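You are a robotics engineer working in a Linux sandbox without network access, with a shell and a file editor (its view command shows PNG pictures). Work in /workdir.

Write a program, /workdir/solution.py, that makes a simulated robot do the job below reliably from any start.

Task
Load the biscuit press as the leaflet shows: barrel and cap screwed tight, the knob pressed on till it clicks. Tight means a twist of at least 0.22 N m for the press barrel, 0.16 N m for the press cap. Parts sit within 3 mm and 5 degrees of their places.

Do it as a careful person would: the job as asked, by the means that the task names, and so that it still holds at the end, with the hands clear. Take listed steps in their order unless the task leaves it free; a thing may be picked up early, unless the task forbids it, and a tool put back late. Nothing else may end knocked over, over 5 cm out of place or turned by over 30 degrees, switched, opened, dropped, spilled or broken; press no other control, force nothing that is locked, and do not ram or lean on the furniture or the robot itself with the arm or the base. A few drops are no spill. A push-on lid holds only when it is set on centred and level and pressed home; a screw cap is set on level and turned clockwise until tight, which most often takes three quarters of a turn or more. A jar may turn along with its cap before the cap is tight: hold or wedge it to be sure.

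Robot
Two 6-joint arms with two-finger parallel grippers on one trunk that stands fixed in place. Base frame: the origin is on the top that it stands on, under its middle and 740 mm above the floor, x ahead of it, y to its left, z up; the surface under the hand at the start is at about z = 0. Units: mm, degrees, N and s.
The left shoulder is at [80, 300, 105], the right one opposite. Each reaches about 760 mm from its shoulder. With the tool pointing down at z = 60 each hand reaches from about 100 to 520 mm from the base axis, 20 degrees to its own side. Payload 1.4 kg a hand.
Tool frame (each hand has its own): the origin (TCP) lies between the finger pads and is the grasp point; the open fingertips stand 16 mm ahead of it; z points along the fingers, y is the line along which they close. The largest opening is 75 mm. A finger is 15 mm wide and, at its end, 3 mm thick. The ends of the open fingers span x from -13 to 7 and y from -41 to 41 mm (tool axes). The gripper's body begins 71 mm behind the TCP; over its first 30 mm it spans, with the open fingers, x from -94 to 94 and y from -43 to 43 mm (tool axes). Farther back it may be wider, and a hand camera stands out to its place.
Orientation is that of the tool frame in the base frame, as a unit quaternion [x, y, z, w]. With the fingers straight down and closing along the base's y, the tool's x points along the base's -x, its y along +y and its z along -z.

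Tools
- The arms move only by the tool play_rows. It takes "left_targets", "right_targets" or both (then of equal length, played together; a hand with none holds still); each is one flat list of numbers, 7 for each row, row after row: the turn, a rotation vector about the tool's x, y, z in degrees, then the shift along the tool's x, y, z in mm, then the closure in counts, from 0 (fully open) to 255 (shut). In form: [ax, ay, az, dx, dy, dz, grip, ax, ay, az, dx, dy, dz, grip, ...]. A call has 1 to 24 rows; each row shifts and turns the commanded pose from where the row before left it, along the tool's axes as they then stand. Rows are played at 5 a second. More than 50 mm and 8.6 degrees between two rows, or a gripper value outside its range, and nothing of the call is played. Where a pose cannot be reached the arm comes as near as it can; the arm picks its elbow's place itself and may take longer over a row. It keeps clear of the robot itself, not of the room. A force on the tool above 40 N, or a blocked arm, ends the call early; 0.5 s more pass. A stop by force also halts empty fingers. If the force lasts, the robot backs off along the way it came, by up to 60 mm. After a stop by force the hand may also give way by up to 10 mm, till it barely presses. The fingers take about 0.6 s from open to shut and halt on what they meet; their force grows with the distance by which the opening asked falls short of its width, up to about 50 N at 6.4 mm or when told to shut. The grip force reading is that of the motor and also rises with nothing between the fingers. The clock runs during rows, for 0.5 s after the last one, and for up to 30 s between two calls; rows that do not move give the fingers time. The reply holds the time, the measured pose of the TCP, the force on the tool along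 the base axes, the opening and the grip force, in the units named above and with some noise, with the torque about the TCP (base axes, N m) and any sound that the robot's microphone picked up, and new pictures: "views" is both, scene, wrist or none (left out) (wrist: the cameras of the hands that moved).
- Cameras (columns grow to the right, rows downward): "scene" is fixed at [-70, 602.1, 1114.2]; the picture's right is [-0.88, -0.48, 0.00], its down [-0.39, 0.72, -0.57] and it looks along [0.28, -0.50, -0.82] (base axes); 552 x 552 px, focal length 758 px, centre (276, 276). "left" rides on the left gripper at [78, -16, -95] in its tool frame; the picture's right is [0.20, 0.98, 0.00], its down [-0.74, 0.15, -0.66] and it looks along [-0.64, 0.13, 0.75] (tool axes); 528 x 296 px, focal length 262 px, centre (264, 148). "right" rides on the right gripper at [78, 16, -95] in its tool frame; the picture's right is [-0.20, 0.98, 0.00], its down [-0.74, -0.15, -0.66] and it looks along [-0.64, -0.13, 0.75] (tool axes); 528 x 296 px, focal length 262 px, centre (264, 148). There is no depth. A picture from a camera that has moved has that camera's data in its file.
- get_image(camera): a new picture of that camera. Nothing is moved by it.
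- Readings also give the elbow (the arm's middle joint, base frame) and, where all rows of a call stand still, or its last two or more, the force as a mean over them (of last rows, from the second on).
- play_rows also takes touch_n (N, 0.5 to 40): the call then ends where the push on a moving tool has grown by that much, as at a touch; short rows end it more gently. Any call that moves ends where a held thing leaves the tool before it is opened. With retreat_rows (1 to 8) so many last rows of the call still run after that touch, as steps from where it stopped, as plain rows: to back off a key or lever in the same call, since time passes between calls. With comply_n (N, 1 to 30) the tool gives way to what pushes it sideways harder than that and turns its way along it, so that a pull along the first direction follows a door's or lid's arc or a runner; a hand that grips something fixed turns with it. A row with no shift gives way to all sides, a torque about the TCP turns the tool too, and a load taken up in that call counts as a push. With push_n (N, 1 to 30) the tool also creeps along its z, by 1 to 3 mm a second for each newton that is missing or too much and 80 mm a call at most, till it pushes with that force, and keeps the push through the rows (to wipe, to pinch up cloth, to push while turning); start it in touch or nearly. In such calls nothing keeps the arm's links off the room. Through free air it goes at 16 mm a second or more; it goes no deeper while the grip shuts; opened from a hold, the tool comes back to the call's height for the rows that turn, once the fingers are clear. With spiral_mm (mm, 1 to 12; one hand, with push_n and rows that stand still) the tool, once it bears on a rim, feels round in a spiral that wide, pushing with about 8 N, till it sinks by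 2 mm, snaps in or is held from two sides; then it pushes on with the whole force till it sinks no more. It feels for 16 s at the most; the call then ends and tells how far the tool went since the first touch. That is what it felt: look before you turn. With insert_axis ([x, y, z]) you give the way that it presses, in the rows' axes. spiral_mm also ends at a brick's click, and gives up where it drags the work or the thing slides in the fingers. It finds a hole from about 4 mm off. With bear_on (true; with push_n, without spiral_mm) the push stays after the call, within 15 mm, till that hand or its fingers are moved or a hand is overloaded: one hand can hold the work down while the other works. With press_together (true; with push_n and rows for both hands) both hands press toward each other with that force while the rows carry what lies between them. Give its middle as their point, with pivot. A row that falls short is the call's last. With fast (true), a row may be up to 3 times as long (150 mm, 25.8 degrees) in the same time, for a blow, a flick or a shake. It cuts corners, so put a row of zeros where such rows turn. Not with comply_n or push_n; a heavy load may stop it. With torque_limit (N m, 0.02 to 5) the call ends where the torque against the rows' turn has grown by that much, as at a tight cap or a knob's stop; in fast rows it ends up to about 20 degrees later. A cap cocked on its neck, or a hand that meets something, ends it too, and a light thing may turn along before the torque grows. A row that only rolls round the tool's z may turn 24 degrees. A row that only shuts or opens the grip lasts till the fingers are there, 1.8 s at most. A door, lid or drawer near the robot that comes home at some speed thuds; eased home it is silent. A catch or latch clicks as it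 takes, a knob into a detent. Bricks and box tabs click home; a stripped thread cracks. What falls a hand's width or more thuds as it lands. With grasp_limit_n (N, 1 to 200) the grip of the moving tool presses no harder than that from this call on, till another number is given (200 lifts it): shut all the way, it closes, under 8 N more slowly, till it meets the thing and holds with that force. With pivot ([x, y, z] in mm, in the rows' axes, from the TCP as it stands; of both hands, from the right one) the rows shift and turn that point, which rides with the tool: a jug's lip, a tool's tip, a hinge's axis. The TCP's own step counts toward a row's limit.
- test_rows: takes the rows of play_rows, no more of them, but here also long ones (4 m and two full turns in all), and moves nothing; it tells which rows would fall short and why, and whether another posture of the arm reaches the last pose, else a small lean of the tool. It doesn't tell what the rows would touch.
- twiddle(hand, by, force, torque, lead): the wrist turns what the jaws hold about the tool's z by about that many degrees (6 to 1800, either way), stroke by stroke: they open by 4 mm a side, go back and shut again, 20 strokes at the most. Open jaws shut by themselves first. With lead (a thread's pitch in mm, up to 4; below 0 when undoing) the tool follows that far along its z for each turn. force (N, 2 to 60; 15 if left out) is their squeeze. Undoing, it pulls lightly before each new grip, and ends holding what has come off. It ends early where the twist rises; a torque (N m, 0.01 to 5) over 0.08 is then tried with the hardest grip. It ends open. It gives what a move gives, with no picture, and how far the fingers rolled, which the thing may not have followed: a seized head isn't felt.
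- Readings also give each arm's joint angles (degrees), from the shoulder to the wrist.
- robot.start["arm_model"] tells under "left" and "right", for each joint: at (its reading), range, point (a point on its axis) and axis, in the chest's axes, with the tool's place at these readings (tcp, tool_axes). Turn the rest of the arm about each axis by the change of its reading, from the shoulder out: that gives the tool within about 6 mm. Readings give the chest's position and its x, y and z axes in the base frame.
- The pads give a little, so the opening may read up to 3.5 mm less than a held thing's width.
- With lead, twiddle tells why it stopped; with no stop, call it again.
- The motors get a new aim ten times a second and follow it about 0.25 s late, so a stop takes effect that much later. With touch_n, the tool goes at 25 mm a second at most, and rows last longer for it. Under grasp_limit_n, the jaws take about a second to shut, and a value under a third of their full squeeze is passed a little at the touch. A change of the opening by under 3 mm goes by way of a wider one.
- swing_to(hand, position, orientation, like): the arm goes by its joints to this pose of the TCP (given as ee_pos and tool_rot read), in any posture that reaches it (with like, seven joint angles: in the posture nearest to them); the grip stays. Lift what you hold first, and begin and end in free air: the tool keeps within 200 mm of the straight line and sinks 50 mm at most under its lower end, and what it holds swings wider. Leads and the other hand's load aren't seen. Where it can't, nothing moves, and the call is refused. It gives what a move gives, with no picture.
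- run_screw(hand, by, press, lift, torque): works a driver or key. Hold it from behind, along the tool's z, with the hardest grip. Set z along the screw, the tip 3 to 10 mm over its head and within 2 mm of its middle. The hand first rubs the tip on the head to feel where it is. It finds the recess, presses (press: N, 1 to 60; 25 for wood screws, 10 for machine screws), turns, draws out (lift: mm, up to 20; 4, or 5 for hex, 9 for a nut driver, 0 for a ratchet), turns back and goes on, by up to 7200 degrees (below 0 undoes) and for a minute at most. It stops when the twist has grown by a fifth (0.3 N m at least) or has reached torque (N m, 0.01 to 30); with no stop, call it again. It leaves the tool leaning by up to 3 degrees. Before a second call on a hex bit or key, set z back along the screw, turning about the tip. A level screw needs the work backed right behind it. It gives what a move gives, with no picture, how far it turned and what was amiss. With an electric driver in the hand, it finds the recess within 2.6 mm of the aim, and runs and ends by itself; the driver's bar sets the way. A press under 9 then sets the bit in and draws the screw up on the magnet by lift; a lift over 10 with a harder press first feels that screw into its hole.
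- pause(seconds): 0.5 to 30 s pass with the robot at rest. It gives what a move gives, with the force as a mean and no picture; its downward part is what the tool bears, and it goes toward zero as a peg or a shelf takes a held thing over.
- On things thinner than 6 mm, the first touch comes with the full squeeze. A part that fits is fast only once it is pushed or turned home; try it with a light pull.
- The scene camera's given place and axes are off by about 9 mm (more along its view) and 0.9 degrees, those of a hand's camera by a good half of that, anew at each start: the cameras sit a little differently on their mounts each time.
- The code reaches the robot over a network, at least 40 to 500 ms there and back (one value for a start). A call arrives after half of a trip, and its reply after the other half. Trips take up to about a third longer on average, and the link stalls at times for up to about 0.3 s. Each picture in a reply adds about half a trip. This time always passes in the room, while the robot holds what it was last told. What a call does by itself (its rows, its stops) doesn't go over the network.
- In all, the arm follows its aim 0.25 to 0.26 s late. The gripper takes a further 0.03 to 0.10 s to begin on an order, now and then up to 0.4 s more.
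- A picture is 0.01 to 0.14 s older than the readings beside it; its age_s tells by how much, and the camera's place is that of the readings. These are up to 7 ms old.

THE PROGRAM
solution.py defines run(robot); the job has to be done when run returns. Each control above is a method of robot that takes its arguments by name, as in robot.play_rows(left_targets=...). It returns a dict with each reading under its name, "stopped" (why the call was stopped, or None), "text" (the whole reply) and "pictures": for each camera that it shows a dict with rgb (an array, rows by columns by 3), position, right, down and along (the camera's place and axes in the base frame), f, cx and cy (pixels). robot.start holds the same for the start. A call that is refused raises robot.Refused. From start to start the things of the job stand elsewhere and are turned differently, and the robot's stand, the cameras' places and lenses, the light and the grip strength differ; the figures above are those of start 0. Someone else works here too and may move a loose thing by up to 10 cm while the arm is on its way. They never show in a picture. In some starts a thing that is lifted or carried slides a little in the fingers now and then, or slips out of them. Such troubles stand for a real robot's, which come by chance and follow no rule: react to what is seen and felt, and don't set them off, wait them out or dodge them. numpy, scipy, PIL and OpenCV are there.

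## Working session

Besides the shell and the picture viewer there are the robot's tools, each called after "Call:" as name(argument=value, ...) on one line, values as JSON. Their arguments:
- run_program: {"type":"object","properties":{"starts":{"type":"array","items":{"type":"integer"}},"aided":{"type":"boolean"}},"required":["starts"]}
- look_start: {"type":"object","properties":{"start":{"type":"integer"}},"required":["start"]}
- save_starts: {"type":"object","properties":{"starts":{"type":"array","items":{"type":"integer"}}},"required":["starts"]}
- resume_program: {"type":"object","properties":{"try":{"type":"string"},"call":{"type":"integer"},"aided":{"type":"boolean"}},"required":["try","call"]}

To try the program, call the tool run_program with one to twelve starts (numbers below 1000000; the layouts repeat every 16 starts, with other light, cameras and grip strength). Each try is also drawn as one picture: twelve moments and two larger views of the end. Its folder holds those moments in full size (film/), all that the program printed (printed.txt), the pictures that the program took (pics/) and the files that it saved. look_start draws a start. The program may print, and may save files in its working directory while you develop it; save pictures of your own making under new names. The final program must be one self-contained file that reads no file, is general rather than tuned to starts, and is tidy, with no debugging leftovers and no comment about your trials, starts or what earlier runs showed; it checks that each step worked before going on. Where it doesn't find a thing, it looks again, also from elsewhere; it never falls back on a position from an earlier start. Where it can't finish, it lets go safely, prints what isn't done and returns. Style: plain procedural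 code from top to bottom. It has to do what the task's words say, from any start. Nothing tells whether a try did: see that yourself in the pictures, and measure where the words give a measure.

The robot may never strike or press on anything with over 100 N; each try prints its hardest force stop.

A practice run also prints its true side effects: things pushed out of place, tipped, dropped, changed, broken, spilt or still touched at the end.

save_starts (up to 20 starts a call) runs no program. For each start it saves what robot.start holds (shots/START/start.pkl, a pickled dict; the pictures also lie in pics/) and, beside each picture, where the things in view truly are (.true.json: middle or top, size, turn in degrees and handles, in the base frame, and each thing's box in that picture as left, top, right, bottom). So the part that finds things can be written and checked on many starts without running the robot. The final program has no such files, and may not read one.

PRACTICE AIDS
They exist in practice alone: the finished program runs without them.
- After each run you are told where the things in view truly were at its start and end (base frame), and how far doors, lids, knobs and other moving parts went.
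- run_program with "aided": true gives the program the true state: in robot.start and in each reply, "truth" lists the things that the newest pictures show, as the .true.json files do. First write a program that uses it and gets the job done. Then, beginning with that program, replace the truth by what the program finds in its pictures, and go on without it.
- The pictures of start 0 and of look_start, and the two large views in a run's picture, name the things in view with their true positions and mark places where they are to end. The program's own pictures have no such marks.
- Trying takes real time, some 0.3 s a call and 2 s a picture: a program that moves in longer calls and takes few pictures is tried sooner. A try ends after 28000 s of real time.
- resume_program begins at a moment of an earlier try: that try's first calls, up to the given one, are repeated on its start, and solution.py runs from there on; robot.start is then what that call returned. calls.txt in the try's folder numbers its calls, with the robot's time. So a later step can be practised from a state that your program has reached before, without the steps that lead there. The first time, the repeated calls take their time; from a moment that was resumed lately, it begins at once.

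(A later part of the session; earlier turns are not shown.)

```bash
cd /workdir; cat src/25_edges.py src/30_table.py
```

```text
# ---------------------------------------------------------------- pictures

FINGER_PIECES = np.array([[(7, 0, 16), (-7, 0, 16), (7, 2.5, 16), (-7, 2.5, 16),
                           (7, 0, -11), (-31, 0, -11), (7, 6.5, -11), (-31, 6.5, -11)],
                          [(7, 0, -11), (-31, 0, -11), (7, 6.5, -11), (-31, 6.5, -11),
                           (7, 0, -55), (-92, 0, -55), (7, 24, -53), (-92, 24, -55)],
                          [(7, 0, -53), (-92, 0, -53), (7, 24, -53), (-92, 24, -53),
                           (7, 0, -70), (-92, 0, -70), (7, 24, -70), (-92, 24, -70)]], float)
FINGER_RAIL = np.array([(x, y, z) for x in (7, -94) for y in (-60, 60) for z in (-61, -85)], float)


def project(view, points):
    local = (points - view["c"]) @ view["R"]
    depth = np.maximum(local[..., 2:], 1.0)
    return local[..., :2] / depth * view["K"][0, 0] + view["K"][:2, 2]


def rays(view, pixels):
    """Directions through pixels, in the camera's axes."""
    flat = (np.asarray(pixels, float) - view["K"][:2, 2]) / view["K"][0, 0]
    return np.concatenate([flat, np.ones_like(flat[..., :1])], -1)


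def paint_hull(mask, view, points):
    pixels = np.clip(project(view, points), -3000, 3000)
    cv2.fillConvexPoly(mask, cv2.convexHull(np.round(pixels).astype(np.int32)), 1)


def finger_mask(view):
    """Pixels that a hand's own fingers hide from its camera."""
    if "fingers" not in view:
        mask = np.zeros(view["rgb"].shape[:2], np.uint8)
        pieces = [(piece + [0, view["opening"] / 2, 0]) * [1, s, 1] for piece in FINGER_PIECES for s in (1, -1)]
        for piece in pieces + [FINGER_RAIL]:
            paint_hull(mask, view, view["p"] + piece @ view["tool"].T)
        view["fingers"] = cv2.dilate(mask, np.ones((7, 7), np.uint8)) > 0
    return view["fingers"]


def in_sight(view, pixels, margin=3):
    hidden = finger_mask(view)
    h, w = hidden.shape
    column, row = np.round(np.clip(pixels, 0, [w - 1, h - 1])).astype(int).reshape(-1, 2).T
    inside = (column >= margin) & (column < w - margin) & (row >= margin) & (row < h - margin)
    return (inside & ~hidden[row, column]).reshape(pixels.shape[:-1])


def sample(image, pixels):
    grid = np.asarray(pixels, np.float32)
    rows = grid.reshape(len(grid), -1, 2)
    values = cv2.remap(image, rows, None, cv2.INTER_LINEAR, borderMode=cv2.BORDER_REPLICATE)
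    return values.reshape(grid.shape[:-1] + image.shape[2:])


def shades(view):
    """Lightness and two colour differences, on which edges are measured."""
    if "shades" not in view:
        rgb = 60 * np.log(cv2.GaussianBlur(view["rgb"].astype(np.float32), (0, 0), 0.7) + 40)
        view["shades"] = rgb @ np.array([[1 / 3, 1.5, 0.6], [1 / 3, -1.5, 0.6], [1 / 3, 0, -1.2]], np.float32)
    return view["shades"]


def edge_normals(view, points, directions):
    """Where edge points show, the picture's normals there, and the pixels
    that each moves along its normal for a millimetre along x, y and z."""
    pixels = project(view, points)
    along = project(view, points + 0.1 * directions) - pixels
    normals = along[:, ::-1] * [-1, 1] / np.maximum(np.linalg.norm(along, axis=1, keepdims=True), 1e-9)
    slopes = [((project(view, points + 0.1 * e) - pixels) * normals).sum(1) / 0.1 for e in np.eye(3)]
    return pixels, normals, np.array(slopes).T


def find_edges(view, pixels, normals, width):
    """For each point, how far along its normal the likeliest edge lies, and how clear it is."""
    t = np.arange(-np.ceil(4 * width) - 3, np.ceil(4 * width) + 4) / 2
    line = pixels[:, None] + t[:, None] * normals[:, None]
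    along = normals[:, None, ::-1] * [1, -1]
    values = sum(sample(shades(view), line + k * along) for k in (-1.5, 0, 1.5)) / 3
    slope = np.linalg.norm(values[:, 2:] - values[:, :-2], axis=2)
    before, here, after, t = slope[:, :-2], slope[:, 1:-1], slope[:, 2:], t[2:-2]
    clear = here ** 2 / (here ** 2 + 16.0) * ((here >= before) & (here > after))
    best = np.argmax(clear * np.exp(-0.5 * (t / width) ** 2), axis=1)
    pick = np.arange(len(best)), best
    shift = 0.25 * (before[pick] - after[pick]) / np.minimum(before[pick] - 2 * here[pick] + after[pick], -1e-6)
    return t[best] + np.clip(shift, -0.25, 0.25), clear[pick]


def edge_field(view):
    """Each pixel's edge strength and doubled edge direction, for quick searches."""
    if "field" not in view:
        soft = cv2.GaussianBlur(shades(view), (0, 0), 0.9)
        gx, gy = (cv2.Sobel(soft, cv2.CV_32F, k, 1 - k) / 8 for k in (1, 0))
        field = np.dstack([(gx * gx - gy * gy).sum(2), (2 * gx * gy).sum(2)])
        field /= (gx * gx + gy * gy).sum(2)[:, :, None] + 9
        view["field"] = cv2.GaussianBlur(field, (0, 0), 1.0)
    return view["field"]


def edge_agreement(view, pixels, normals):
    """From 1, where an edge runs square to the normal, to -1, where one runs along it."""
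    field = sample(edge_field(view), pixels)
    nx, ny = normals[..., 0], normals[..., 1]
    return field[..., 0] * (nx * nx - ny * ny) + field[..., 1] * 2 * nx * ny


# ------------------------------------------- locating the cameras on the table

MAP_ORIGIN = np.array([-40.0, -640.0])
MAP_SHAPE = (720, 1280)  # a cell a millimetre; rows along x, columns along y
PATCH = 14


def picture_pose(picture):
    axes = np.array([picture["right"], picture["down"], picture["along"]], float).T
    return np.array(picture["position"], float), Rotation.from_matrix(axes).as_matrix()


def mount(hand, error):
    """The camera's true place and axes in the tool's frame."""
    c, R = S["mount"][hand]
    return c + error[6:9], rot(error[9:12]) @ R


def new_view(hand, picture):
    c, R = picture_pose(picture)
    mount_c, mount_R = S["mount"][hand]
    tool_R = R @ mount_R.T
    view = {"hand": hand, "rgb": np.asarray(picture["rgb"])[:, :, :3], "q": read_joints(hand),
            "read": (c - tool_R @ mount_c, tool_R), "opening": opening(hand), "play": np.zeros(6),
            "K": np.array([[picture["f"], 0, picture["cx"] - 0.5],
                           [0, picture["f"], picture["cy"] - 0.5], [0, 0, 1]])}
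    place_view(view)
    return view


def camera_pose(view, error, play):
    p, R = true_pose(view["hand"], *view["read"], view["q"], error, play)
    mount_c, mount_R = mount(view["hand"], error)
    return p + R @ mount_c, R @ mount_R, p, R


def place_view(view):
    view["c"], view["R"], view["p"], view["tool"] = camera_pose(view, S["error"][view["hand"]], view["play"])
    view.pop("fingers", None)


def pose_slopes(view):
    """How the camera shifts and turns with each of the arm's errors and plays."""
    x = np.r_[S["error"][view["hand"]], view["play"]]
    slopes = []
    for nudge in np.eye(len(x)) * 0.01:
        c, R, _, _ = camera_pose(view, (x + nudge)[:-6], (x + nudge)[-6:])
        D = R @ view["R"].T
        slopes.append(np.r_[c - view["c"], D[2, 1], D[0, 2], D[1, 0]] / 0.01)
    return np.array(slopes).T


def table_warp(view, corner, cell=1.0, z=0.0):
    """The homography from map cells (column, row) at height z to pixels."""
    c = view["c"]
    return view["K"] @ view["R"].T @ np.array([[0, cell, corner[0] - c[0]], [cell, 0, corner[1] - c[1]],
                                               [0, 0, z - c[2]]])


def calibrate_mount(hand, views):
    """What the outline of the shut fingers tells of the camera's place on its mount."""
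    corners = np.array([(-18, -40), (-6.5, -11), (-2, 15.5), (2, 15.5), (6.5, -11), (18, -40)], float)
    points, directions = [], []
    for a, b, n in zip(corners, corners[1:], (12, 14, 8, 14, 12)):
        points += [np.r_[6.5, a + (b - a) * k] for k in np.linspace(0.15, 0.85, n)]
        directions += [np.r_[0, unit(b - a)]] * n
    points, directions = np.array(points), np.array(directions)
    view = {"rgb": np.mean([v["rgb"] for v in views], 0), "K": views[0]["K"]}
    error, prior = S["error"][hand], np.diag(ERROR_SPREAD ** -2.0)
    view["c"], view["R"] = mount(hand, error)
    normals = edge_normals(view, points, directions)[1]
    shifts = np.mgrid[-12:12.1:0.5, -12:12.1:0.5].reshape(2, -1).T @ view["R"].T[:2]
    error[6:9] += shifts[np.argmax(edge_agreement(view, project(view, points - shifts[:, None]), normals).mean(1))]
    for width in (3, 2, 1.5):
        view["c"], view["R"] = mount(hand, error)
        pixels, normals, slopes = edge_normals(view, points, directions)
        miss, clear = find_edges(view, pixels, normals, width)
        J = np.zeros((len(points), len(error)))
        J[:, 6:9], J[:, 9:12] = -slopes, -np.radians(np.cross(points - view["c"], slopes))
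        weighted = J.T * (0.5 * clear / (1 + (2 * miss / width) ** 2))
        H = prior + weighted @ J
        S["prior"][hand] = np.linalg.solve(H, prior @ ERROR_MEAN + weighted @ (miss + J @ error)), H
        error += np.linalg.solve(H, weighted @ miss)


def speckle_mask(view):
    """Pixels that show the grey, speckled table top."""
    rgb = view["rgb"].astype(np.float32)
    grey = np.log(rgb.mean(2) + 8)
    soft = cv2.GaussianBlur(rgb, (0, 0), 1.5)
    colour = (soft.max(2) - soft.min(2)) / (soft.max(2) + 15)
    fine = cv2.GaussianBlur(grey, (0, 0), 0.9) - cv2.GaussianBlur(grey, (0, 0), 2.5)
    grain = cv2.medianBlur(np.clip(np.abs(fine) * 2000, 0, 255).astype(np.uint8), 9)
    mask = (colour < 0.28) & (soft.mean(2) < 165) & (grain > 14) & ~finger_mask(view)
    return grey, cv2.morphologyEx(mask.astype(np.uint8), cv2.MORPH_OPEN, np.ones((11, 11), np.uint8))


def flatten(view):
    """The table's speckle as seen from straight above, and how well it was seen."""
    if "speckle" not in view:
        view["speckle"] = speckle_mask(view)
    grey, mask = view["speckle"]
    c, flags = view["c"], cv2.WARP_INVERSE_MAP
    H = table_warp(view, MAP_ORIGIN)
    x = (MAP_ORIGIN[0] + np.arange(MAP_SHAPE[0], dtype=np.float32) - np.float32(c[0]))[:, None]
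    y = (MAP_ORIGIN[1] + np.arange(MAP_SHAPE[1], dtype=np.float32) - np.float32(c[1]))[None]
    ahead = x * view["R"][0, 2] + y * view["R"][1, 2] > c[2] * view["R"][2, 2]
    coarse = (x * x + y * y + np.float32(c[2] ** 2)) / np.float32(c[2] * view["K"][0, 0])
    seen = cv2.warpPerspective(mask, H, MAP_SHAPE[::-1], flags=flags | cv2.INTER_NEAREST) * (ahead & (coarse < 3.6))
    texture, weight = np.zeros(MAP_SHAPE, np.float32), np.zeros(MAP_SHAPE, np.float32)
    left, top, w, h = cv2.boundingRect(seen.astype(np.uint8))
    if min(w, h) > 2 * PATCH:
        box = np.s_[top:top + h, left:left + w]
        m = seen[box].astype(np.float32)
        g = cv2.warpPerspective(grey, H @ [[1, 0, left], [0, 1, top], [0, 0, 1.0]], (w, h),
                                flags=flags | cv2.INTER_LINEAR, borderMode=cv2.BORDER_REPLICATE)
        band = (masked_blur(g, m, 1.0) - masked_blur(g, m, 4.0)) * m
        texture[box] = np.clip(band / (np.sqrt(masked_blur(band * band, m, 8.0)) + 1e-3), -2.5, 2.5)
        weight[box] = m / (0.5 + coarse[box] ** 2)
    return texture, weight


def masked_blur(image, mask, sigma):
    return cv2.GaussianBlur(image * mask, (0, 0), sigma) / (cv2.GaussianBlur(mask, (0, 0), sigma) + 1e-3)


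def peak_offset(a, b, c):
    return 0.5 * (a - c) / min(a - 2 * b + c, -1e-6)


def match_speckle(first, second, reach):
    """Places (x, y) of the same patches of speckle in two flattened pictures."""
    both = cv2.blur(((first[1] > 0) & (second[1] > 0)).astype(np.float32), (2 * PATCH + 1,) * 2) > 0.85
    edge, step = PATCH + reach, int(np.clip(np.sqrt(both.sum() / 120), 10, 30))
    pairs = []
    for i, j in np.argwhere(both[edge:-edge:step, edge:-edge:step]) * step + edge:
        patch = first[0][i - PATCH:i + PATCH + 1, j - PATCH:j + PATCH + 1]
        fit = cv2.matchTemplate(second[0][i - edge:i + edge + 1, j - edge:j + edge + 1], patch, cv2.TM_CCORR_NORMED)
        _, best, _, (u, v) = cv2.minMaxLoc(fit)
        if best > 0.45 and 0 < u < 2 * reach and 0 < v < 2 * reach:
            pairs.append((i, j, i + v - reach + peak_offset(*fit[v - 1:v + 2, u]),
                          j + u - reach + peak_offset(*fit[v, u - 1:u + 2])))
    if len(pairs) < 8:
        return None
    pairs = np.array(pairs, float)
    _, agree = cv2.findHomography(pairs[:, :2], pairs[:, 2:], cv2.RANSAC, 1.5)
    if agree is None or agree.sum() < 8:
        return None
    pairs = pairs[agree.ravel() > 0]
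    return pairs[:, :2] + MAP_ORIGIN, pairs[:, 2:] + MAP_ORIGIN


def table_rays(view, places):
    return (np.c_[places, np.zeros(len(places))] - view["c"]) @ view["R"]


def table_hits(view, directions):
    """Where rays meet the table, and how that moves with the camera's pose."""
    d = directions @ view["R"].T
    d = d * (-view["c"][2] / d[:, 2:])
    shift = np.concatenate([np.tile(np.eye(2), (len(d), 1, 1)), -d[:, :2, None] / d[:, 2:, None]], 2)
    turn = shift @ np.stack([np.cross(e, d) for e in np.eye(3)], 2)
    return view["c"][:2] + d[:, :2], np.concatenate([shift, turn], 2)


def adjust_arms(views, matches):
    """Fit both arms' errors so that all views agree on the table's speckle."""
    n = len(ERROR_MEAN)
    prior = block_diag(*[S["prior"][hand][1] for hand in HANDS], np.diag(np.tile(PLAY_SPREAD, len(views)) ** -2.0))
    mean = np.concatenate([S["prior"][hand][0] for hand in HANDS] + [np.zeros(6 * len(views))])
    columns = [np.r_[HANDS.index(v["hand"]) * n + np.arange(n), 2 * n + 6 * k + np.arange(6)]
               for k, v in enumerate(views)]
    for width in (8.0, 3.0, 1.0, 0.4, 0.3):
        x = np.concatenate([S["error"][hand] for hand in HANDS] + [v["play"] for v in views])
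        H, g = prior.copy(), prior @ (x - mean)
        slopes = [pose_slopes(v) for v in views]
        for a, b, rays_a, rays_b in matches:
            (hit_a, Ja), (hit_b, Jb) = table_hits(views[a], rays_a), table_hits(views[b], rays_b)
            miss = hit_a - hit_b
            J = np.concatenate([Ja, -Jb], 2)
            J[:, :, [2, 8]] -= miss[:, :, None] / (views[a]["c"][2] + views[b]["c"][2])
            weight = 1 / (width ** 2 + (miss ** 2).sum(1))
            chain = np.zeros((12, len(x)))
            chain[:6, columns[a]], chain[6:, columns[b]] = slopes[a], slopes[b]
            H += chain.T @ np.einsum("n,nai,naj->ij", weight, J, J) @ chain
            g += chain.T @ np.einsum("n,nai,na->i", weight, J, miss)
        x = x - np.linalg.solve(H, g)
        for k, hand in enumerate(HANDS):
            S["error"][hand] = x[k * n:(k + 1) * n]
        for view, column in zip(views, columns):
            view["play"] = x[column[-6:]]
            place_view(view)
    doubt = np.linalg.inv(H)
    S["doubt"] = {hand: doubt[k * n:(k + 1) * n, k * n:(k + 1) * n] for k, hand in enumerate(HANDS)}


def calibrate(views):
    """Calibrate the arms on overlapping views, and map the table's speckle."""
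    for reach, partners in ((45, 3), (20, 5), (4, 8)):
        for hand in HANDS:
            calibrate_mount(hand, [v for v in views if v["hand"] == hand and v["opening"] < 2])
        for view in views:
            place_view(view)
        flat = [flatten(v) for v in views]
        seen = np.array([(w[::4, ::4] > 0).ravel() for _, w in flat], np.float32)
        shared = seen @ seen.T * 16 * (1 - np.eye(len(views)))
        pairs = {tuple(sorted((a, int(b)))) for a in range(len(views))
                 for b in np.argsort(-shared[a])[:partners] if shared[a, b] > 5000}
        matches = []
        for a, b in sorted(pairs):
            found = match_speckle(flat[a], flat[b], reach)
            if found:
                matches.append((a, b, table_rays(views[a], found[0]), table_rays(views[b], found[1])))
        adjust_arms(views, matches)
    S["map"] = [np.zeros(MAP_SHAPE, np.float32), np.zeros(MAP_SHAPE, np.float32)]
    for view in views:
        add_to_map(view)
    return sum(views[a]["hand"] != views[b]["hand"] for a, b, _, _ in matches)


def add_to_map(view):
    texture, weight = flatten(view)
    total = S["map"][1] + weight
    S["map"] = [(S["map"][0] * S["map"][1] + texture * weight) / np.maximum(total, 1e-6), total]


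def locate_view(view):
    """Correct a view's pose, and with it the arm's calibration, on the mapped speckle."""
    hand, n = view["hand"], len(ERROR_MEAN)
    flat = flatten(view)
    found = match_speckle(flat, S["map"], 6) or match_speckle(flat, S["map"], 20)
    view["located"] = 0 if found is None else len(found[0])
    if found is None:
        view["play"] = S["play"][hand].copy()
        place_view(view)
        return
    directions = table_rays(view, found[0])
    before = np.r_[S["error"][hand], np.zeros(6)]
    prior = np.diag(np.r_[np.zeros(n), (1.5 * PLAY_SPREAD) ** -2])
    prior[:n, :n] = np.linalg.inv(S["doubt"][hand])
    slopes = pose_slopes(view)
    for width in (2.0, 0.6, 0.4):
        x = np.r_[S["error"][hand], view["play"]]
        hit, J = table_hits(view, directions)
        miss, J = hit - found[1], J @ slopes
        weight = 1 / (width ** 2 + (miss ** 2).sum(1))
        H = prior + np.einsum("n,nai,naj->ij", weight, J, J)
        x = x - np.linalg.solve(H, prior @ (x - before) + np.einsum("n,nai,na->i", weight, J, miss))
        S["error"][hand], view["play"] = x[:n], x[n:]
        place_view(view)
    S["doubt"][hand] = np.linalg.inv(H)[:n, :n]
    S["play"][hand] = view["play"].copy()
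    if view["located"] > 25:
        add_to_map(view)


def look(hand):
    """A new picture from a hand's camera, with the camera's true pose."""
    view = new_view(hand, S["robot"].get_image(camera=hand)["pictures"][hand])
    if "map" in S:
        locate_view(view)
    return view


def begin(robot):
    S.clear()
    S.update(robot=robot, read=dict(robot.start), mount={}, aim={}, prior={}, things={}, grey={}, held=dict.fromkeys(HANDS),
             grip={hand: 0.0 for hand in HANDS}, play={hand: np.zeros(6) for hand in HANDS},
             error={hand: ERROR_MEAN.copy() for hand in HANDS})
    for hand in HANDS:
        c, R = picture_pose(robot.start["pictures"][hand])
        p, tool_R = S["aim"][hand] = read_pose(hand)
        S["mount"][hand] = (tool_R.T @ (c - p), tool_R.T @ R)
```

```bash
cd /workdir; cat src/40_shapes.py src/50_room.py src/60_survey.py
```

```text
# ------------------------------------------------------ the things' shapes

# Each part is round. Its section is a polygon of (radius, height) corners.
ROLL = [(0, 0), (19, 0), (21, 2), (21, 28), (19, 30), (0, 30)]
SECTIONS = {
    "ring": [(41, 0), (41, 2), (30, 12.5), (30, 30), (27, 30), (27, 16), (19, 16), (19, 13), (37, 0)],
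    "disc": [(0, 0), (25, 0), (25, 2), (0, 2)],
    "barrel": [(26, 0), (26, 12), (26, 98), (26, 110), (23.5, 110), (23.5, 0)],
    "plain roll": ROLL,
    "cocoa roll": ROLL,
    "plunger": [(0, 0), (22, 0), (22, 12), (6, 12), (6, 103), (4, 105), (0, 105)],
    "cap": [(27, 0), (30, 0), (30, 18.5), (28.5, 20), (10, 20), (10, 24), (6.5, 24), (6.5, 16), (27, 16)],
    "knob": [(7.5, 0), (11, 0), (11, 8), (19, 12.5), (19, 22), (14.5, 26.5), (0, 26.5), (0, 14), (6, 14), (6, 1.5)],
}
RED_LINE = 78.0  # its height on the barrel
BOARDS = ("first board", "second board")
SLABS = {BOARDS[0]: (220.0, 130.0, 18.0), BOARDS[1]: (220.0, 130.0, 18.0), "leaflet": (300.0, 420.0, 60.0)}
HEIGHT = {name: float(max(z for _, z in section)) for name, section in SECTIONS.items()}
HEIGHT.update({name: size[2] for name, size in SLABS.items()})
RADIUS = {name: float(max(r for r, _ in section)) for name, section in SECTIONS.items()}
# What a part takes up, as cylinders of (radius, from height, to height).
BULK = {name: [(RADIUS[name], 0, HEIGHT[name])] for name in SECTIONS}
BULK.update(ring=[(41, 0, 3), (38, 3, 6), (34, 6, 10), (30, 10, 30)], plunger=[(22, 0, 12), (6, 12, 105)],
            cap=[(30, 0, 20), (10, 20, 24)], knob=[(11, 0, 9), (19, 9, 26)])


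def new_thing(name, at, R=np.eye(3)):
    """A thing by the middle of its foot and its axes, of which z leads to its top."""
    return {"name": name, "at": np.array(at, float), "R": R}


def axis_of(thing):
    return thing["R"][:, 2]


def on_axis(thing, height):
    return thing["at"] + height * axis_of(thing)


def middle(thing):
    return on_axis(thing, HEIGHT[thing["name"]] / 2)


def shifted(thing, by):
    return dict(thing, at=thing["at"] + by)


def circle(radius, height, n):
    turn = (np.arange(n) + 0.5) * 2 * np.pi / n
    return np.c_[radius * np.cos(turn), radius * np.sin(turn), np.full(n, float(height))]


def corner_points(thing, n=16):
    name = thing["name"]
    if name in SLABS:
        points = np.array([(x, y, z) for z in (1, 0) for x, y in ((.5, .5), (-.5, .5), (-.5, -.5), (.5, -.5))])
        return thing["at"] + (points * SLABS[name]) @ thing["R"].T
    return thing["at"] + np.concatenate([circle(r, z, n) for r, z in SECTIONS[name] if r > 0]) @ thing["R"].T


def cylinder_distance(local, radius, low, high):
    out = np.hypot(local[..., 0], local[..., 1]) - radius
    over = np.abs(local[..., 2] - (low + high) / 2) - (high - low) / 2
    return np.hypot(np.maximum(out, 0), np.maximum(over, 0)) + np.minimum(np.maximum(out, over), 0)


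def thing_distance(thing, points):
    local = (points - thing["at"]) @ thing["R"]
    if thing["name"] in SLABS:
        size = np.array(SLABS[thing["name"]])
        out = np.abs(local - size[2] / 2 * UP) - size / 2
        return np.linalg.norm(np.maximum(out, 0), axis=-1) + np.minimum(out.max(-1), 0)
    return np.min([cylinder_distance(local, *c) for c in BULK[thing["name"]]], 0)


@cache
def solid(name):
    """A part's section as a grid of quarter millimetres, a little thinned."""
    grid = np.zeros((480, 200), np.uint8)
    cv2.fillPoly(grid, [np.round(4 * np.array(SECTIONS[name]) + [0, 4]).astype(np.int32)], 1)
    return cv2.erode(grid, np.ones((3, 3), np.uint8)) > 0


def inside(name, local):
    column = np.minimum(4 * np.hypot(local[..., 0], local[..., 1]) + 0.5, 199).astype(int)
    return solid(name)[np.clip(4 * local[..., 2] + 4.5, 0, 479).astype(int), column]


def straight_edge(start, run, spacing):
    n = int(norm(run) / spacing) + 1
    return start + (np.arange(n)[:, None] + 0.5) / n * run, np.tile(unit(run), (n, 1))


def outline(thing, eye, spacing=4.0):
    """Points on a thing's edges as seen from a place, and the edges' directions."""
    name = thing["name"]
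    if name in SLABS:
        top = corner_points(thing)[:4]
        edges = [straight_edge(a, b - a, 2 * spacing) for a, b in zip(top, np.roll(top, 1, 0))]
        return tuple(np.concatenate(e) for e in zip(*edges))
    section, eye, edges = SECTIONS[name], (eye - thing["at"]) @ thing["R"], []
    for (r0, z0), (r1, z1) in zip(section, section[1:] + section[:1]):
        if r0 > 0:
            rim = circle(r0, z0, int(6.3 * r0 / spacing) + 3)
            edges.append((rim, rim[:, [1, 0, 2]] * [-1 / r0, 1 / r0, 0]))
        if abs(z1 - z0) > 3 and r0 > 0:
            cosine = (r0 - (r1 - r0) * (z0 - eye[2]) / (z1 - z0)) / (np.hypot(eye[0], eye[1]) + 1e-6)
            for side in (1, -1) if abs(cosine) < 1 else ():
                out = level(bearing_of(eye) + side * np.degrees(np.arccos(cosine)))
                edges.append(straight_edge(r0 * out + z0 * UP, (r1 - r0) * out + (z1 - z0) * UP, spacing))
    points, directions = (np.concatenate(e) for e in zip(*edges))
    if name != "barrel":
        way = (eye - points) / np.linalg.norm(eye - points, axis=1, keepdims=True)
        shown = ~inside(name, points[:, None] + way[:, None] * np.arange(1, 70, 1.5)[:, None]).any(1)
        points, directions = points[shown], directions[shown]
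    return thing["at"] + points @ thing["R"].T, directions @ thing["R"].T


def in_the_way(thing, view, others):
    """Those of the others that come near the line from the camera to a thing."""
    line = middle(thing) + np.linspace(0, 1, 30)[:, None] * (view["c"] - middle(thing))
    size = max(HEIGHT[thing["name"]] / 2, RADIUS.get(thing["name"], 150))
    return [other for other in others + view.get("held", [])
            if other["name"] != thing["name"] and thing_distance(other, line).min() < size]


def seen_edges(thing, view, others, spacing):
    points, directions = outline(thing, view["c"], spacing)
    shown = (points - view["c"]) @ view["R"][:, 2] > 20
    way = (view["c"] - points) / np.linalg.norm(view["c"] - points, axis=1, keepdims=True)
    for other in others:
        shown &= thing_distance(other, points[:, None] + way[:, None] * np.arange(5, 150, 6)[:, None]).min(1) > 0
    return points[shown], directions[shown]


def fit_thing(thing, views, others, spread, axes=np.eye(3), widths=(4, 3, 2, 2, 1.5, 1.2)):
    """Fit a thing's outline to the views' edges, but for what the others hide.

    spread tells how far its middle may shift along the given axes and turn about
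    them. The result tells in "fit" how well its outline is borne out.
    """
    start, moved, fitted = middle(thing), np.zeros(6), dict(thing)
    frame = block_diag(axes, axes)
    prior = frame @ np.diag(np.asarray(spread, float) ** -2) @ frame.T
    hiding = [in_the_way(thing, view, others) for view in views]
    for width in widths:
        H, g = prior.copy(), -prior @ moved
        for view, hiders in zip(views, hiding):
            points, directions = seen_edges(fitted, view, hiders, 4.0)
            pixels, normals, slopes = edge_normals(view, points, directions)
            shown = in_sight(view, pixels)
            if shown.sum() < 8:
                continue
            miss, clear = find_edges(view, pixels[shown], normals[shown], width)
            J = np.c_[slopes[shown], np.radians(np.cross(points[shown] - middle(fitted), slopes[shown]))]
            near = clear / (1 + (2 * miss / width) ** 2)
            H += (J.T * near) @ J / width ** 2
            g += J.T @ (near * miss) / width ** 2
        moved += np.linalg.solve(H, g)
        R = rot(moved[3:]) @ thing["R"]
        fitted.update(R=R, at=start + moved[:3] - HEIGHT[thing["name"]] / 2 * R[:, 2])
    return search_thing(fitted, views, others, np.zeros((1, 3)), 4.0)


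def search_thing(thing, views, others, shifts, spacing=8.0):
    """The thing shifted, by one of the given shifts, to where its outline agrees best with the views."""
    total, count = np.zeros(len(shifts)), np.zeros(len(shifts))
    for view in views:
        points, directions = seen_edges(thing, view, in_the_way(thing, view, others), spacing)
        if len(points):
            pixels = project(view, points + shifts[:, None])
            shown = in_sight(view, pixels)
            total += (edge_agreement(view, pixels, edge_normals(view, points, directions)[1]) * shown).sum(1)
            count += shown.sum(1)
    agreement = total / (count + 160 / spacing)
    return dict(shifted(thing, shifts[np.argmax(agreement)]), fit=float(agreement.max()))


def level_shifts(reach, step):
    x, y = np.mgrid[-reach:reach + 0.1:step, -reach:reach + 0.1:step].reshape(2, -1)
    return np.c_[x, y, 0 * x][np.hypot(x, y) <= reach + 0.1]


# ------------------------------------------------- keeping clear of things

TRUNK = [(0, 0, 56, 45), (0, 0, 40, 800)]  # upright cylinders of (x, y, radius, height)
WORK_AREA = np.array([[30.0, -560.0], [600.0, 440.0]])
BEYOND_HEIGHT = 120.0  # the hands keep this high over what lies beyond the work area


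def hand_balls(hand, width):
    """The hand as balls of (x, y, z, radius) in the tool's frame."""
    balls = []
    for z in (16, 8, 0, -10, -20, -32, -44, -55, -66):
        back, thick = max(-7 - 1.2 * (16 - z), -92), min(2.5 + 0.31 * (16 - z), 24)
        balls += [(x, s * (width / 2 + y), z, 0) for x in np.linspace(7, back, int((7 - back) / 14) + 1)
                  for y in (0, thick) for s in (1, -1)]
    balls += [(x, y, -81, 11) for x in np.linspace(-85, -3, 6) for y in np.linspace(-36, 36, 5)]
    balls += [(x, -SIDE[hand] * x / 5, z, r) for x, z, r in ((20, -115, 14), (40, -112, 12), (60, -108, 12), (86, -103, 21))]
    return np.array(balls + [(-44, 0, z, 36) for z in (-115, -140, -166)], float)


def held_balls(part):
    rims = [circle(r, z, 12) for r, low, high in BULK[part["name"]]
            for z in np.linspace(low, high, int((high - low) / 16) + 2)]
    points = part["at"] + np.concatenate(rims) @ part["R"].T
    return np.c_[points, np.zeros(len(points))]


def arm_balls(hand, q, balls):
    """Places and radii of the hand's balls and the arm's, for each set of joint readings."""
    error = S["error"][hand]
    p, R, joints = forward(hand, q + joint_errors(hand, q, error))
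    shoulder, elbow, wrist = (joints[k][0] for k in (1, 2, 3))
    links = [shoulder + (elbow - shoulder) * k for k in (0.5, 0.75, 1)]
    links += [elbow + (wrist - elbow) * k for k in (0.2, 0.4, 0.6, 0.8, 1)]
    points = np.concatenate([p[:, None] + balls[:, :3] @ R.transpose(0, 2, 1), np.stack(links, 1)], 1)
    points = (points - foot(hand)) @ rot([error[15], error[16], 0]).T + foot(hand) + error[17:20]
    return points, np.r_[balls[:, 3], 42, 42, 55, 60, 50, 45, 42, 45]


def robot_distance(points):
    """How far points are from the robot's trunk and the arms' feet."""
    posts = TRUNK + [(*foot(hand)[:2], 48, 150) for hand in HANDS]
    return np.min([cylinder_distance(points - [x, y, 0], r, 0, h) for x, y, r, h in posts], 0)


def body_balls(hand, width=None, held=None):
    """Balls of the hand and of a part in it, as they are now unless given."""
    if width is None:
        width, held = opening(hand), S["held"][hand]
    balls = hand_balls(hand, width)
    return balls if held is None else np.r_[balls, held_balls(held)]


def standing(*but):
    """The known things that no hand holds."""
    held = [part["name"] for part in S["held"].values() if part]
    return [thing for name, thing in S["things"].items() if name not in held and name not in but]


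def clearance(hand, q, balls, things, floor=0.0, other=True):
    """For each set of joint readings, how far the arm keeps from the table, the things and the robot."""
    points, radii = arm_balls(hand, np.atleast_2d(q), balls)
    beyond = np.maximum(WORK_AREA[0] - points[..., :2], points[..., :2] - WORK_AREA[1]).max(-1)
    gaps = [points[..., 2] - floor, np.maximum(points[..., 2] - BEYOND_HEIGHT, -beyond),
            robot_distance(points) + np.where(np.arange(len(radii)) < len(balls), -8, 30)]
    gap = (np.min(gaps + [thing_distance(thing, points) for thing in things], 0) - radii).min(1)
    if other:
        theirs, sizes = arm_balls(OTHER[hand], read_joints(OTHER[hand])[None], body_balls(OTHER[hand]))
        theirs, sizes = np.r_[theirs[0, :-8:4], theirs[0, -12:]], np.r_[sizes[:-8:4], sizes[-12:]]
        apart = cdist(points.reshape(-1, 3), theirs) - sizes
        gap = np.minimum(gap, (apart.min(1).reshape(len(points), -1) - radii).min(1) - 25)
    return gap


def joint_steps(q0, q1, degrees):
    n = int(np.ceil(max(np.abs(q1 - q0).max(), 1e-6) / degrees))
    return q0 + (q1 - q0) * (np.arange(n)[:, None] + 1) / n


def find_way(hand, goal, margin=22.0):
    """Corners, in joint readings, of a way to the goal that keeps clear of everything."""
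    start, balls, things = read_joints(hand), body_balls(hand), standing()
    ends = np.array([start, goal])
    end_gaps, end_places = clearance(hand, ends, balls, things), forward(hand, ends)[0]

    def free(q0, q1):
        q = joint_steps(q0, q1, 2.0)
        need = np.minimum(margin, (end_gaps - 1 + 0.25 * cdist(forward(hand, q)[0], end_places)).min(1))
        return all((clearance(hand, q[k::4], balls, things) >= need[k::4]).all() for k in range(min(4, len(q))))

    def length(*way):
        return sum(norm((b - a) * [1.5, 1.5, 1.5, 1, 1, 0.5]) for a, b in zip(way, way[1:]))

    if free(start, goal):
        return [goal]
    chance = np.random.default_rng(0)
    for spread in (15, 30, 50):
        vias = start + (goal - start) * chance.uniform(0, 1, (160, 1)) + chance.normal(0, spread, (160, 6))
        vias = np.clip(vias, JOINT_LOW + 4, JOINT_HIGH - 4)
        vias = sorted(vias[clearance(hand, vias, balls, things) > margin + 10], key=lambda q: length(start, q, goal))
        firsts, lasts = [], []
        for via in vias[:40]:
            first, last = free(start, via), free(via, goal)
            if first and last:
                return [via, goal]
            firsts, lasts = firsts + [via] * first, lasts + [via] * last
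        pairs = sorted(((a, b) for a in firsts for b in lasts), key=lambda pair: length(start, *pair, goal))
        for a, b in pairs[:30]:
            if free(a, b):
                return [a, b, goal]
    return None


def joint_rows(hand, way, degrees=4.5):
    """Rows that lead the arm from where it is through corners in joint readings."""
    rows, q0 = [], read_joints(hand)
    for q1 in way:
        p, R, _ = forward(hand, joint_steps(q0, q1, degrees))
        rows, q0 = rows + rows_through(hand, zip(p, R), 40.0) + still(hand), q1
    return rows


def travel(hand, goal):
    """Take the arm through free air to these joint readings."""
    way = find_way(hand, goal)
    if way is None:
        raise Trouble("the %s arm has no free way" % hand)
    reply = play({hand: joint_rows(hand, way)})
    if reply["stopped"] or norm(read_pose(hand)[0] - forward(hand, goal)[0]) > 20:
        raise Trouble("the %s arm was held up on its way" % hand)


# -------------------------------------------------------------- the survey

# Joint angles, alike for both arms, from which the hand cameras look down on the whole table.
SURVEY = np.array([(25, -18, 103, 76, 92, 58), (27, -24, 119, 57, 54, 102), (-9, -31, 119, 72, 55, 105),
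                   (-13, 2, 90, 82, 61, 111), (-33, -21, 110, 79, 72, 59), (-2, -27, 114, 81, 117, -111),
                   (40, -12, 104, 77, 128, -106), (75, -25, 113, 80, 124, -101)], float)
PARKED = np.array([-15.0, -32.0, 98.0, 74.0, 90.0, 0.0])


def rise_from_start():
    """Both hands go straight up, clear of whatever stands between the fingers, and shut."""
    rows = {}
    for hand in HANDS:
        x, y, z = tool(hand)[0]
        poses = [([x, y, max(z, 140)], facing(0, 3)), ([x - 5, y, 180], facing(0, 13)), ([x - 20, y, 225], facing(0, 28))]
        rows[hand] = rows_through(hand, [as_read(hand, np.array(p), R) for p, R in poses], 25.0)
    play(rows)
    S["grip"] = dict.fromkeys(HANDS, counts(0))
    play({hand: still(hand) for hand in HANDS})


def survey_views():
    views = []
    for left, right in zip(SURVEY, SURVEY[::-1]):
        play({"left": joint_rows("left", [left]), "right": joint_rows("right", [right])})
        views += [look(hand) for hand in HANDS]
    play({hand: joint_rows(hand, [PARKED]) for hand in HANDS})
    return views
```

```bash
cd /workdir; cat src/55_find.py; cat dev/offl.py dev/t5.py dev/devhead.py dev/build.py dev/rec.py
```

```text
# ------------------------------------------------------ finding the things

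# Colours against the table's grey, as ranges of hue (degrees), strength and lightness.
COLOURS = {
    "red": ((-35, 10), (0.16, 9), (-9, 9)),
    "brown": ((12, 48), (0.2, 9), (-9, 0.5)),
    "wood": ((50, 95), (0.15, 9), (-9, 9)),
    "cream": ((71, 95), (0.15, 0.65), (0, 9)),
    "gold": ((66, 92), (0.62, 9), (-9, 9)),
    "pale": ((-180, 180), (0, 0.15), (0.3, 9)),
}
COLOUR_OF = {"disc": "gold", "cap": "red", "knob": "red", "cocoa roll": "brown", "plain roll": "cream",
             "ring": "pale", "barrel": "pale", "plunger": "pale"}
# The tilts, in degrees from upright, at which each part can come to rest.
RESTS = {"disc": (0,), "cap": (0, 25, 90, 180), "knob": (0, 60, 90, 180), "cocoa roll": (0, 90),
         "plain roll": (0, 90), "ring": (0, 180), "barrel": (0, 90), "plunger": (0, 99)}
ALIKE_ENDS = ("barrel", "plain roll", "cocoa roll")  # in outline
STAND_HEIGHT = 12.0  # of the disc's stand on its board
CELL = 4.0
PLAN = np.moveaxis(np.mgrid[0:640:CELL, -600:460:CELL], 0, -1)  # the places (x, y) of a plan's cells
TILES = (PLAN % 48 == 24).all(2)


def tints(view):
    """Each pixel's hue, colour strength and lightness, against the table's grey."""
    if "tints" not in view:
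        logs = np.log(cv2.GaussianBlur(view["rgb"].astype(np.float32), (0, 0), 1.2) + 10)
        table = speckle_mask(view)[1] > 0
        if table.sum() > 3000:
            S["grey"][view["hand"]] = np.median(logs[table], 0)
        logs -= S["grey"].get(view["hand"], np.log(80.0))
        warm, yellow = logs[:, :, 0] - logs[:, :, 1], logs[:, :, 1] - logs[:, :, 2]
        light = cv2.erode(logs.mean(2), np.ones((3, 3), np.uint8))
        view["tints"] = np.degrees(np.arctan2(yellow, warm)), np.hypot(warm, yellow), light
    return view["tints"]


def colour_mask(view, colour):
    within = [(low <= value) & (value <= high) for value, (low, high) in zip(tints(view), COLOURS[colour])]
    return np.all(within, 0).astype(np.float32)


def colour_plan(views, colour, heights):
    """For each cell of the plan, the share of the views that see a colour there at the given height."""
    points = np.dstack([PLAN, heights + 0 * PLAN[:, :, 0]])
    total, weight = 0.0, 0.15
    for view in views:
        pixels = project(view, points)
        near = np.clip((620 - np.linalg.norm(points - view["c"], axis=2)) / 250, 0, 1) * in_sight(view, pixels)
        total, weight = total + near * sample(colour_mask(view, colour), pixels), weight + near
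    return (total / weight).astype(np.float32)


def ground(places):
    """The height of the table or board under these places."""
    heights = np.zeros(np.shape(places)[:-1])
    for name in BOARDS:
        if name in S["things"]:
            points = np.concatenate([np.asarray(places)[..., :2], heights[..., None] * 0 + 10], -1)
            heights = np.where(thing_distance(S["things"][name], points) < 0, HEIGHT[name], heights)
    return heights


def best_rectangle(plan, size, yaws, far_side=True):
    """The place and yaw at which a rectangle of this size stands out most from its border."""
    x, y = np.mgrid[-60:61, -60:61] * CELL
    best = (-1.0, None, None)
    for yaw in yaws:
        c, s, _ = level(yaw)
        along, beside = x * c + y * s, y * c - x * s
        out = np.maximum(np.abs(along) - size[0] / 2, np.abs(beside) - size[1] / 2)
        border = (out > 0) & (out < 20) & (far_side | (along < 0))
        score = cv2.filter2D(plan, -1, (out <= 0) / (out <= 0).sum() - border / border.sum(),
                             borderType=cv2.BORDER_CONSTANT)
        _, top, _, (j, i) = cv2.minMaxLoc(score)
        if top > best[0]:
            best = (top, PLAN[i, j], yaw)
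    return best[1:]


def find_boards(views):
    plan = colour_plan(views, "wood", HEIGHT[BOARDS[0]])
    for name in BOARDS:
        place, yaw = best_rectangle(plan, SLABS[name], range(-90, 90, 5))
        boards = [search_thing(new_thing(name, [*place, 0], rot([0, 0, yaw + turn])), views, [], level_shifts(12, 3))
                  for turn in (-3, 0, 3)]
        board = fit_thing(max(boards, key=lambda t: t["fit"]), views, [], [10, 10, 0.01, 0.01, 0.01, 4])
        if board["fit"] > 0.25:
            S["things"][name] = board
            plan[thing_distance(board, np.dstack([PLAN, 0 * plan])) < 12] = 0


def find_leaflet(views):
    length, width, thickness = SLABS["leaflet"]
    place, yaw = best_rectangle(colour_plan(views, "pale", 0.0), (40, width), range(-20, 21, 2), far_side=False)
    R = rot([0, 0, yaw]) @ rot([0, -60, 0])
    leaflet = new_thing("leaflet", np.r_[place, 0] - 20 * level(yaw) + R @ [length / 2, 0, -thickness], R)
    leaflet = search_thing(leaflet, views, [], level_shifts(24, 3))
    leaflet = fit_thing(leaflet, views, [], [10, 10, 0.01, 0.01, 0.01, 3])
    if leaflet["fit"] > 0.25:
        S["things"]["leaflet"] = leaflet


def resting(name, place, tilt=0.0, heading=0.0):
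    """A part with its middle over a place, tilted and let down onto the table or board."""
    part = new_thing(name, np.zeros(3), rot([0, 0, heading]) @ rot([0, tilt, 0]))
    part = shifted(part, np.r_[place[:2], 0] - middle(part))
    points = corner_points(part)
    under = ground(points) if 0 < tilt < 45 else ground(middle(part))
    return shifted(part, UP * (under - points[:, 2]).max())


def stances(name, place):
    """The ways in which a part can rest at a place, the upright one first."""
    headings = range(0, 180 if name in ALIKE_ENDS else 360, 15 if HEIGHT[name] > 50 else 30)
    parts = [resting(name, place, tilt, heading) for tilt in RESTS[name] for heading in (headings if tilt % 180 else [0])]
    return parts + [shifted(parts[0], STAND_HEIGHT * UP)] * (name == "disc")


def views_of(place, views, most=5):
    shown = [v for v in views if in_sight(v, project(v, place), 8) and norm(v["c"] - place) < 520]
    return sorted(shown, key=lambda v: norm(v["c"] - place))[:most]


def open_cells(name):
    """The plan's cells where a part could stand."""
    points = np.dstack([PLAN, ground(PLAN) + 10])
    free = robot_distance(points) > 10
    for other in standing(name, *BOARDS):
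        free &= thing_distance(other, points) > 8
    if "leaflet" in S["things"]:
        local = (points - S["things"]["leaflet"]["at"]) @ S["things"]["leaflet"]["R"]
        free &= (local[:, :, 2] > HEIGHT["leaflet"] + 8) | (np.abs(local[:, :, 1]) > 300)
    return free


def likely_places(name, views, most):
    """Places where the views show a patch of a part's colour."""
    heights = ground(PLAN) + min(HEIGHT[name] / 2, 22)
    plan = colour_plan(views, COLOUR_OF[name], heights) * open_cells(name)
    wide = cv2.morphologyEx((cv2.blur(plan, (5, 5)) > 0.5).astype(np.uint8), cv2.MORPH_OPEN, np.ones((41, 9), np.uint8))
    plan = cv2.GaussianBlur(plan * (1 - cv2.dilate(wide, np.ones((7, 7), np.uint8))), (0, 0), RADIUS[name] / 2 / CELL)
    peaks = np.argwhere((plan == cv2.dilate(plan, np.ones((9, 9), np.uint8))) & (plan > 0.12))
    return [np.r_[PLAN[i, j], heights[i, j]] for i, j in sorted(peaks, key=lambda ij: -plan[tuple(ij)])[:most]]


def colour_overlap(part, views):
    """How well a part's shape covers the patch of its colour in the views, from 0 to 1."""
    rims = [part["at"] + circle(r, z, 24) @ part["R"].T for r, z in SECTIONS[part["name"]]]
    both, either = 0.0, 1.0
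    for view in views:
        shape = np.zeros(view["rgb"].shape[:2], np.uint8)
        for a, b in zip(rims, rims[1:]):
            paint_hull(shape, view, np.r_[a, b])
        reach = int(1500 / norm(view["c"] - middle(part)))
        near = (cv2.dilate(shape, np.ones((2 * reach + 1,) * 2, np.uint8)) > 0) & ~finger_mask(view)
        coloured = colour_mask(view, COLOUR_OF[part["name"]])[near] > 0
        both, either = both + (coloured & (shape[near] > 0)).sum(), either + (coloured | (shape[near] > 0)).sum()
    return both / either


def right_way_up(barrel, views):
    """The barrel turned so that its red line is where the views show it."""
    turned = dict(barrel, at=on_axis(barrel, HEIGHT["barrel"]), R=barrel["R"] @ DOWN)
    redness = []
    for part in (barrel, turned):
        values = [0.0]
        for view in views:
            rims = np.array([circle(RADIUS["barrel"], RED_LINE + k, 48) for k in (-5, -1, 0, 1, 5)])
            pixels = project(view, part["at"] + rims @ part["R"].T)
            red = sample(shades(view), pixels)[:, :, 1]
            values += list(np.clip(red[1:4].max(0) - red[[0, 4]].max(0), -8, 8)[in_sight(view, pixels).all(0)])
        redness.append(np.mean(values))
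    return dict(barrel if redness[0] >= redness[1] else turned, sure=abs(redness[0] - redness[1]))


def refine(part, views):
    """A resting part fitted closely, with its fit judged by its edges and its colour."""
    name, tilt = part["name"], angle(axis_of(part), UP)
    views, heading = views_of(middle(part), views), rot([0, 0, bearing_of(axis_of(part))])
    leaning = 10 < tilt < 45
    part = fit_thing(part, views, standing(name), [8, 8, 4 if leaning else 0.7, 0.5, 6 if leaning else 0.5, 15], heading)
    if name == "barrel":
        part = right_way_up(part, views)
    elif name != "ring":
        part["fit"] *= min(1.0, 0.3 + colour_overlap(part, views)) if COLOUR_OF[name] != "red" else 0.2 + colour_overlap(part, views)
    return part


def best_fits(guesses, views, reach, most=6):
    """The best of these guesses, each searched within a reach and then fitted closely."""
    shifts = level_shifts(reach, 3)
    parts = [search_thing(part, views_of(middle(part), views, 4), standing(part["name"]), shifts) for part in guesses]
    parts = [refine(part, views) for part in sorted(parts, key=lambda part: -part["fit"])[:most]]
    return sorted(parts, key=lambda part: -part["fit"])


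def find_part(name, views):
    """Search the whole table for a part."""
    colourless = COLOUR_OF[name] == "pale"
    guesses = [part for place in likely_places(name, views, 5 if colourless else 3) for part in stances(name, place)]
    if colourless:
        guesses += [resting(name, place) for place in PLAN[open_cells(name) & TILES]]
    return best_fits(guesses, views, 36 if colourless else 15, 8)
"""offline helpers: rebuild S and views from a run"""
from lib import *
import lib,pickle,time,os
from vw import *
from rec import load
np.set_printoptions(precision=2,suppress=True,linewidth=200)
SH={'press foot ring':'ring','star disc':'disc','plain dough roll':'plain','cocoa dough roll':'cocoa','press plunger':'plunger','press barrel':'barrel','press cap':'cap','plunger knob':'knob','dough board':'DB','press parts board':'PB','biscuit press leaflet':'L'}
RUNS=['007_start16','007_start17','007_start18','005_start3','007_start20','007_start21','007_start22','007_start23','007_start24']+[f'008_start{k}' for k in range(25,32)]
def setup(run):
    with open(rundir(run)+'/log.pkl','rb') as f: st=pickle.load(f)[2]
    class R0: start=st
    begin(R0); return st
def truth(run,n=60):
    T={}
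    with open(rundir(run)+'/log.pkl','rb') as f:
        for i in range(n):
            try: r=pickle.load(f)[2]
            except EOFError: break
            for t in r.get('truth') or []:
                if t['name'] in SH: T.setdefault(SH[t['name']],t)
    return T
def recal(run,force=False,n=16):
    fn=f'/workdir/dev/cache/{run}.pkl'
    if os.path.exists(fn) and not force:
        V,s=pickle.load(open(fn,'rb'));S.clear();S.update(s);S.update(things={},grey={},held=dict.fromkeys(HANDS));return V
    setup(run);V=views(run)[:n]
    for v in V: v['play']=np.zeros(6);place_view(v)
    calibrate(V)
    V=[{k:v[k] for k in ('hand','rgb','q','read','opening','play','K','c','R','p','tool')} for v in V]
    os.makedirs('/workdir/dev/cache',exist_ok=True)
    pickle.dump((V,{k:v for k,v in S.items() if k not in('robot','read')}),open(fn,'wb'))
    return V
def draw(v,things,g=0.7,sc=1,col=(0,255,0)):
    im=cv2.resize(gam(v['rgb'],g),None,fx=sc,fy=sc,interpolation=cv2.INTER_CUBIC)
    for t in things:
        P=outline(t,v['c'])[0];P=P[(P-v['c'])@v['R'][:,2]>20]
        for u in project(v,P): cv2.circle(im,tuple(np.round((u+.5)*sc-.5).astype(int).tolist()),0 if sc<2 else 1,col,-1)
    return im
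def rigid(run):
    """complex a,b : mine = a*truth+b"""
    F=pickle.load(open('/workdir/dev/cache/fits.pkl','rb'))[run];T=truth(run)
    A=np.array([T[k.split()[0]]['centre'][:2] for k in F])@[1,1j];B=np.array([p['at'][:2] for p in F.values()])@[1,1j]
    return np.linalg.lstsq(np.c_[A,np.ones(len(A))],B,rcond=None)[0]
from offl import *
import sys
for run in RUNS[int(sys.argv[1])::2]:
    V=recal(run);T=truth(run);a,b=rigid(run);t0=time.time()
    def err(t,k):
        c=np.array(T[k]['centre'][:2])@[1,1j]*a+b;return abs(middle(t)[:2]@[1,1j]-c)
    find_boards(V);find_leaflet(V);o=[]
    for n in SLABS:
        t=S['things'].get(n);o.append(f"{min(err(t,k) for k in ('DB','PB','L')):.0f}/{t['fit']:.2f}"[:].replace('0.','.') if t else 'none')
    for n in COLOUR_OF:
        k=n.split()[0]
        C=find_part(n,V)
        if not C: o.append(k+':none');continue
        t=C[0];S['things'][n]=t;e=err(t,k) if k in T else -1
        wrong=[c['fit'] for c in C if norm(middle(c)-middle(t))>15 or angle(axis_of(c),axis_of(t))>25 and (n not in ALIKE_ENDS or angle(axis_of(c),-axis_of(t))>25)]
        o.append(('s%.1f '%t['sure'] if 'sure' in t else '')+f"{k[:4]}{'!!' if e>3 else ''}:{e:.0f},{angle(axis_of(t),UP):.0f}/{T[k]['tilt'] if k in T else ''} {t['fit']:.2f}>{max(wrong+[0]):.2f}".replace('0.','.'))
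    print(run[4:],' '.join(o[3:]),f'{time.time()-t0:.0f}s',flush=True)
import sys, time, pickle
sys.path.insert(0,'/workdir/dev')
from rec import Rec
np.set_printoptions(precision=2,suppress=True,linewidth=200)
_log=None
def log(*a):
    global _log
    if _log is None: _log=open('dev.txt','w')
    print(f"[{getattr(S.get('robot'),'n',0)}]",*a,file=_log,flush=True)
_views=None
def keep(view,tag=''):
    global _views
    if _views is None: _views=open('views.pkl','wb')
    v={k:view[k] for k in ('hand','rgb','q','read','opening','play','K','c','R','p','tool','located') if k in view}
    v['tag']=tag; v['call']=S['robot'].n; v['truth']=S['read'].get('truth')
    pickle.dump(v,_views); _views.flush()
"""build.py [experiment.py] : join src/*.py (+ an experiment that redefines run) into solution.py; always also dev/lib.py"""
import sys,glob
code=''.join(open(f).read() for f in sorted(glob.glob('/workdir/src/*.py')))
open('/workdir/dev/lib.py','w').write(code)
if len(sys.argv)>1 and sys.argv[1]=='lib': sys.exit()
if len(sys.argv)>1:
    code+='\n\n'+open('/workdir/dev/devhead.py').read()+''.join('\n'+open(a).read() for a in sys.argv[1:])
open('/workdir/solution.py','w').write(code)
import pickle, atexit
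class Rec:
    """Robot proxy that records every call and reply."""
    def __init__(s, robot):
        s.r=robot; s.start=robot.start; s.Refused=robot.Refused; s.f=open('log.pkl','wb')
        pickle.dump(('start',{},robot.start),s.f); s.n=0
    def __getattr__(s,name):
        fn=getattr(s.r,name)
        def call(**k):
            try: r=fn(**k)
            except s.Refused as e:
                pickle.dump((name,k,{'refused':str(e)}),s.f); s.f.flush(); raise
            s.n+=1
            pickle.dump((name,k,r),s.f); s.f.flush(); return r
        return call
def load(path):
    out=[]
    with open(path,'rb') as f:
        while True:
            try: out.append(pickle.load(f))
            except EOFError: return out
```

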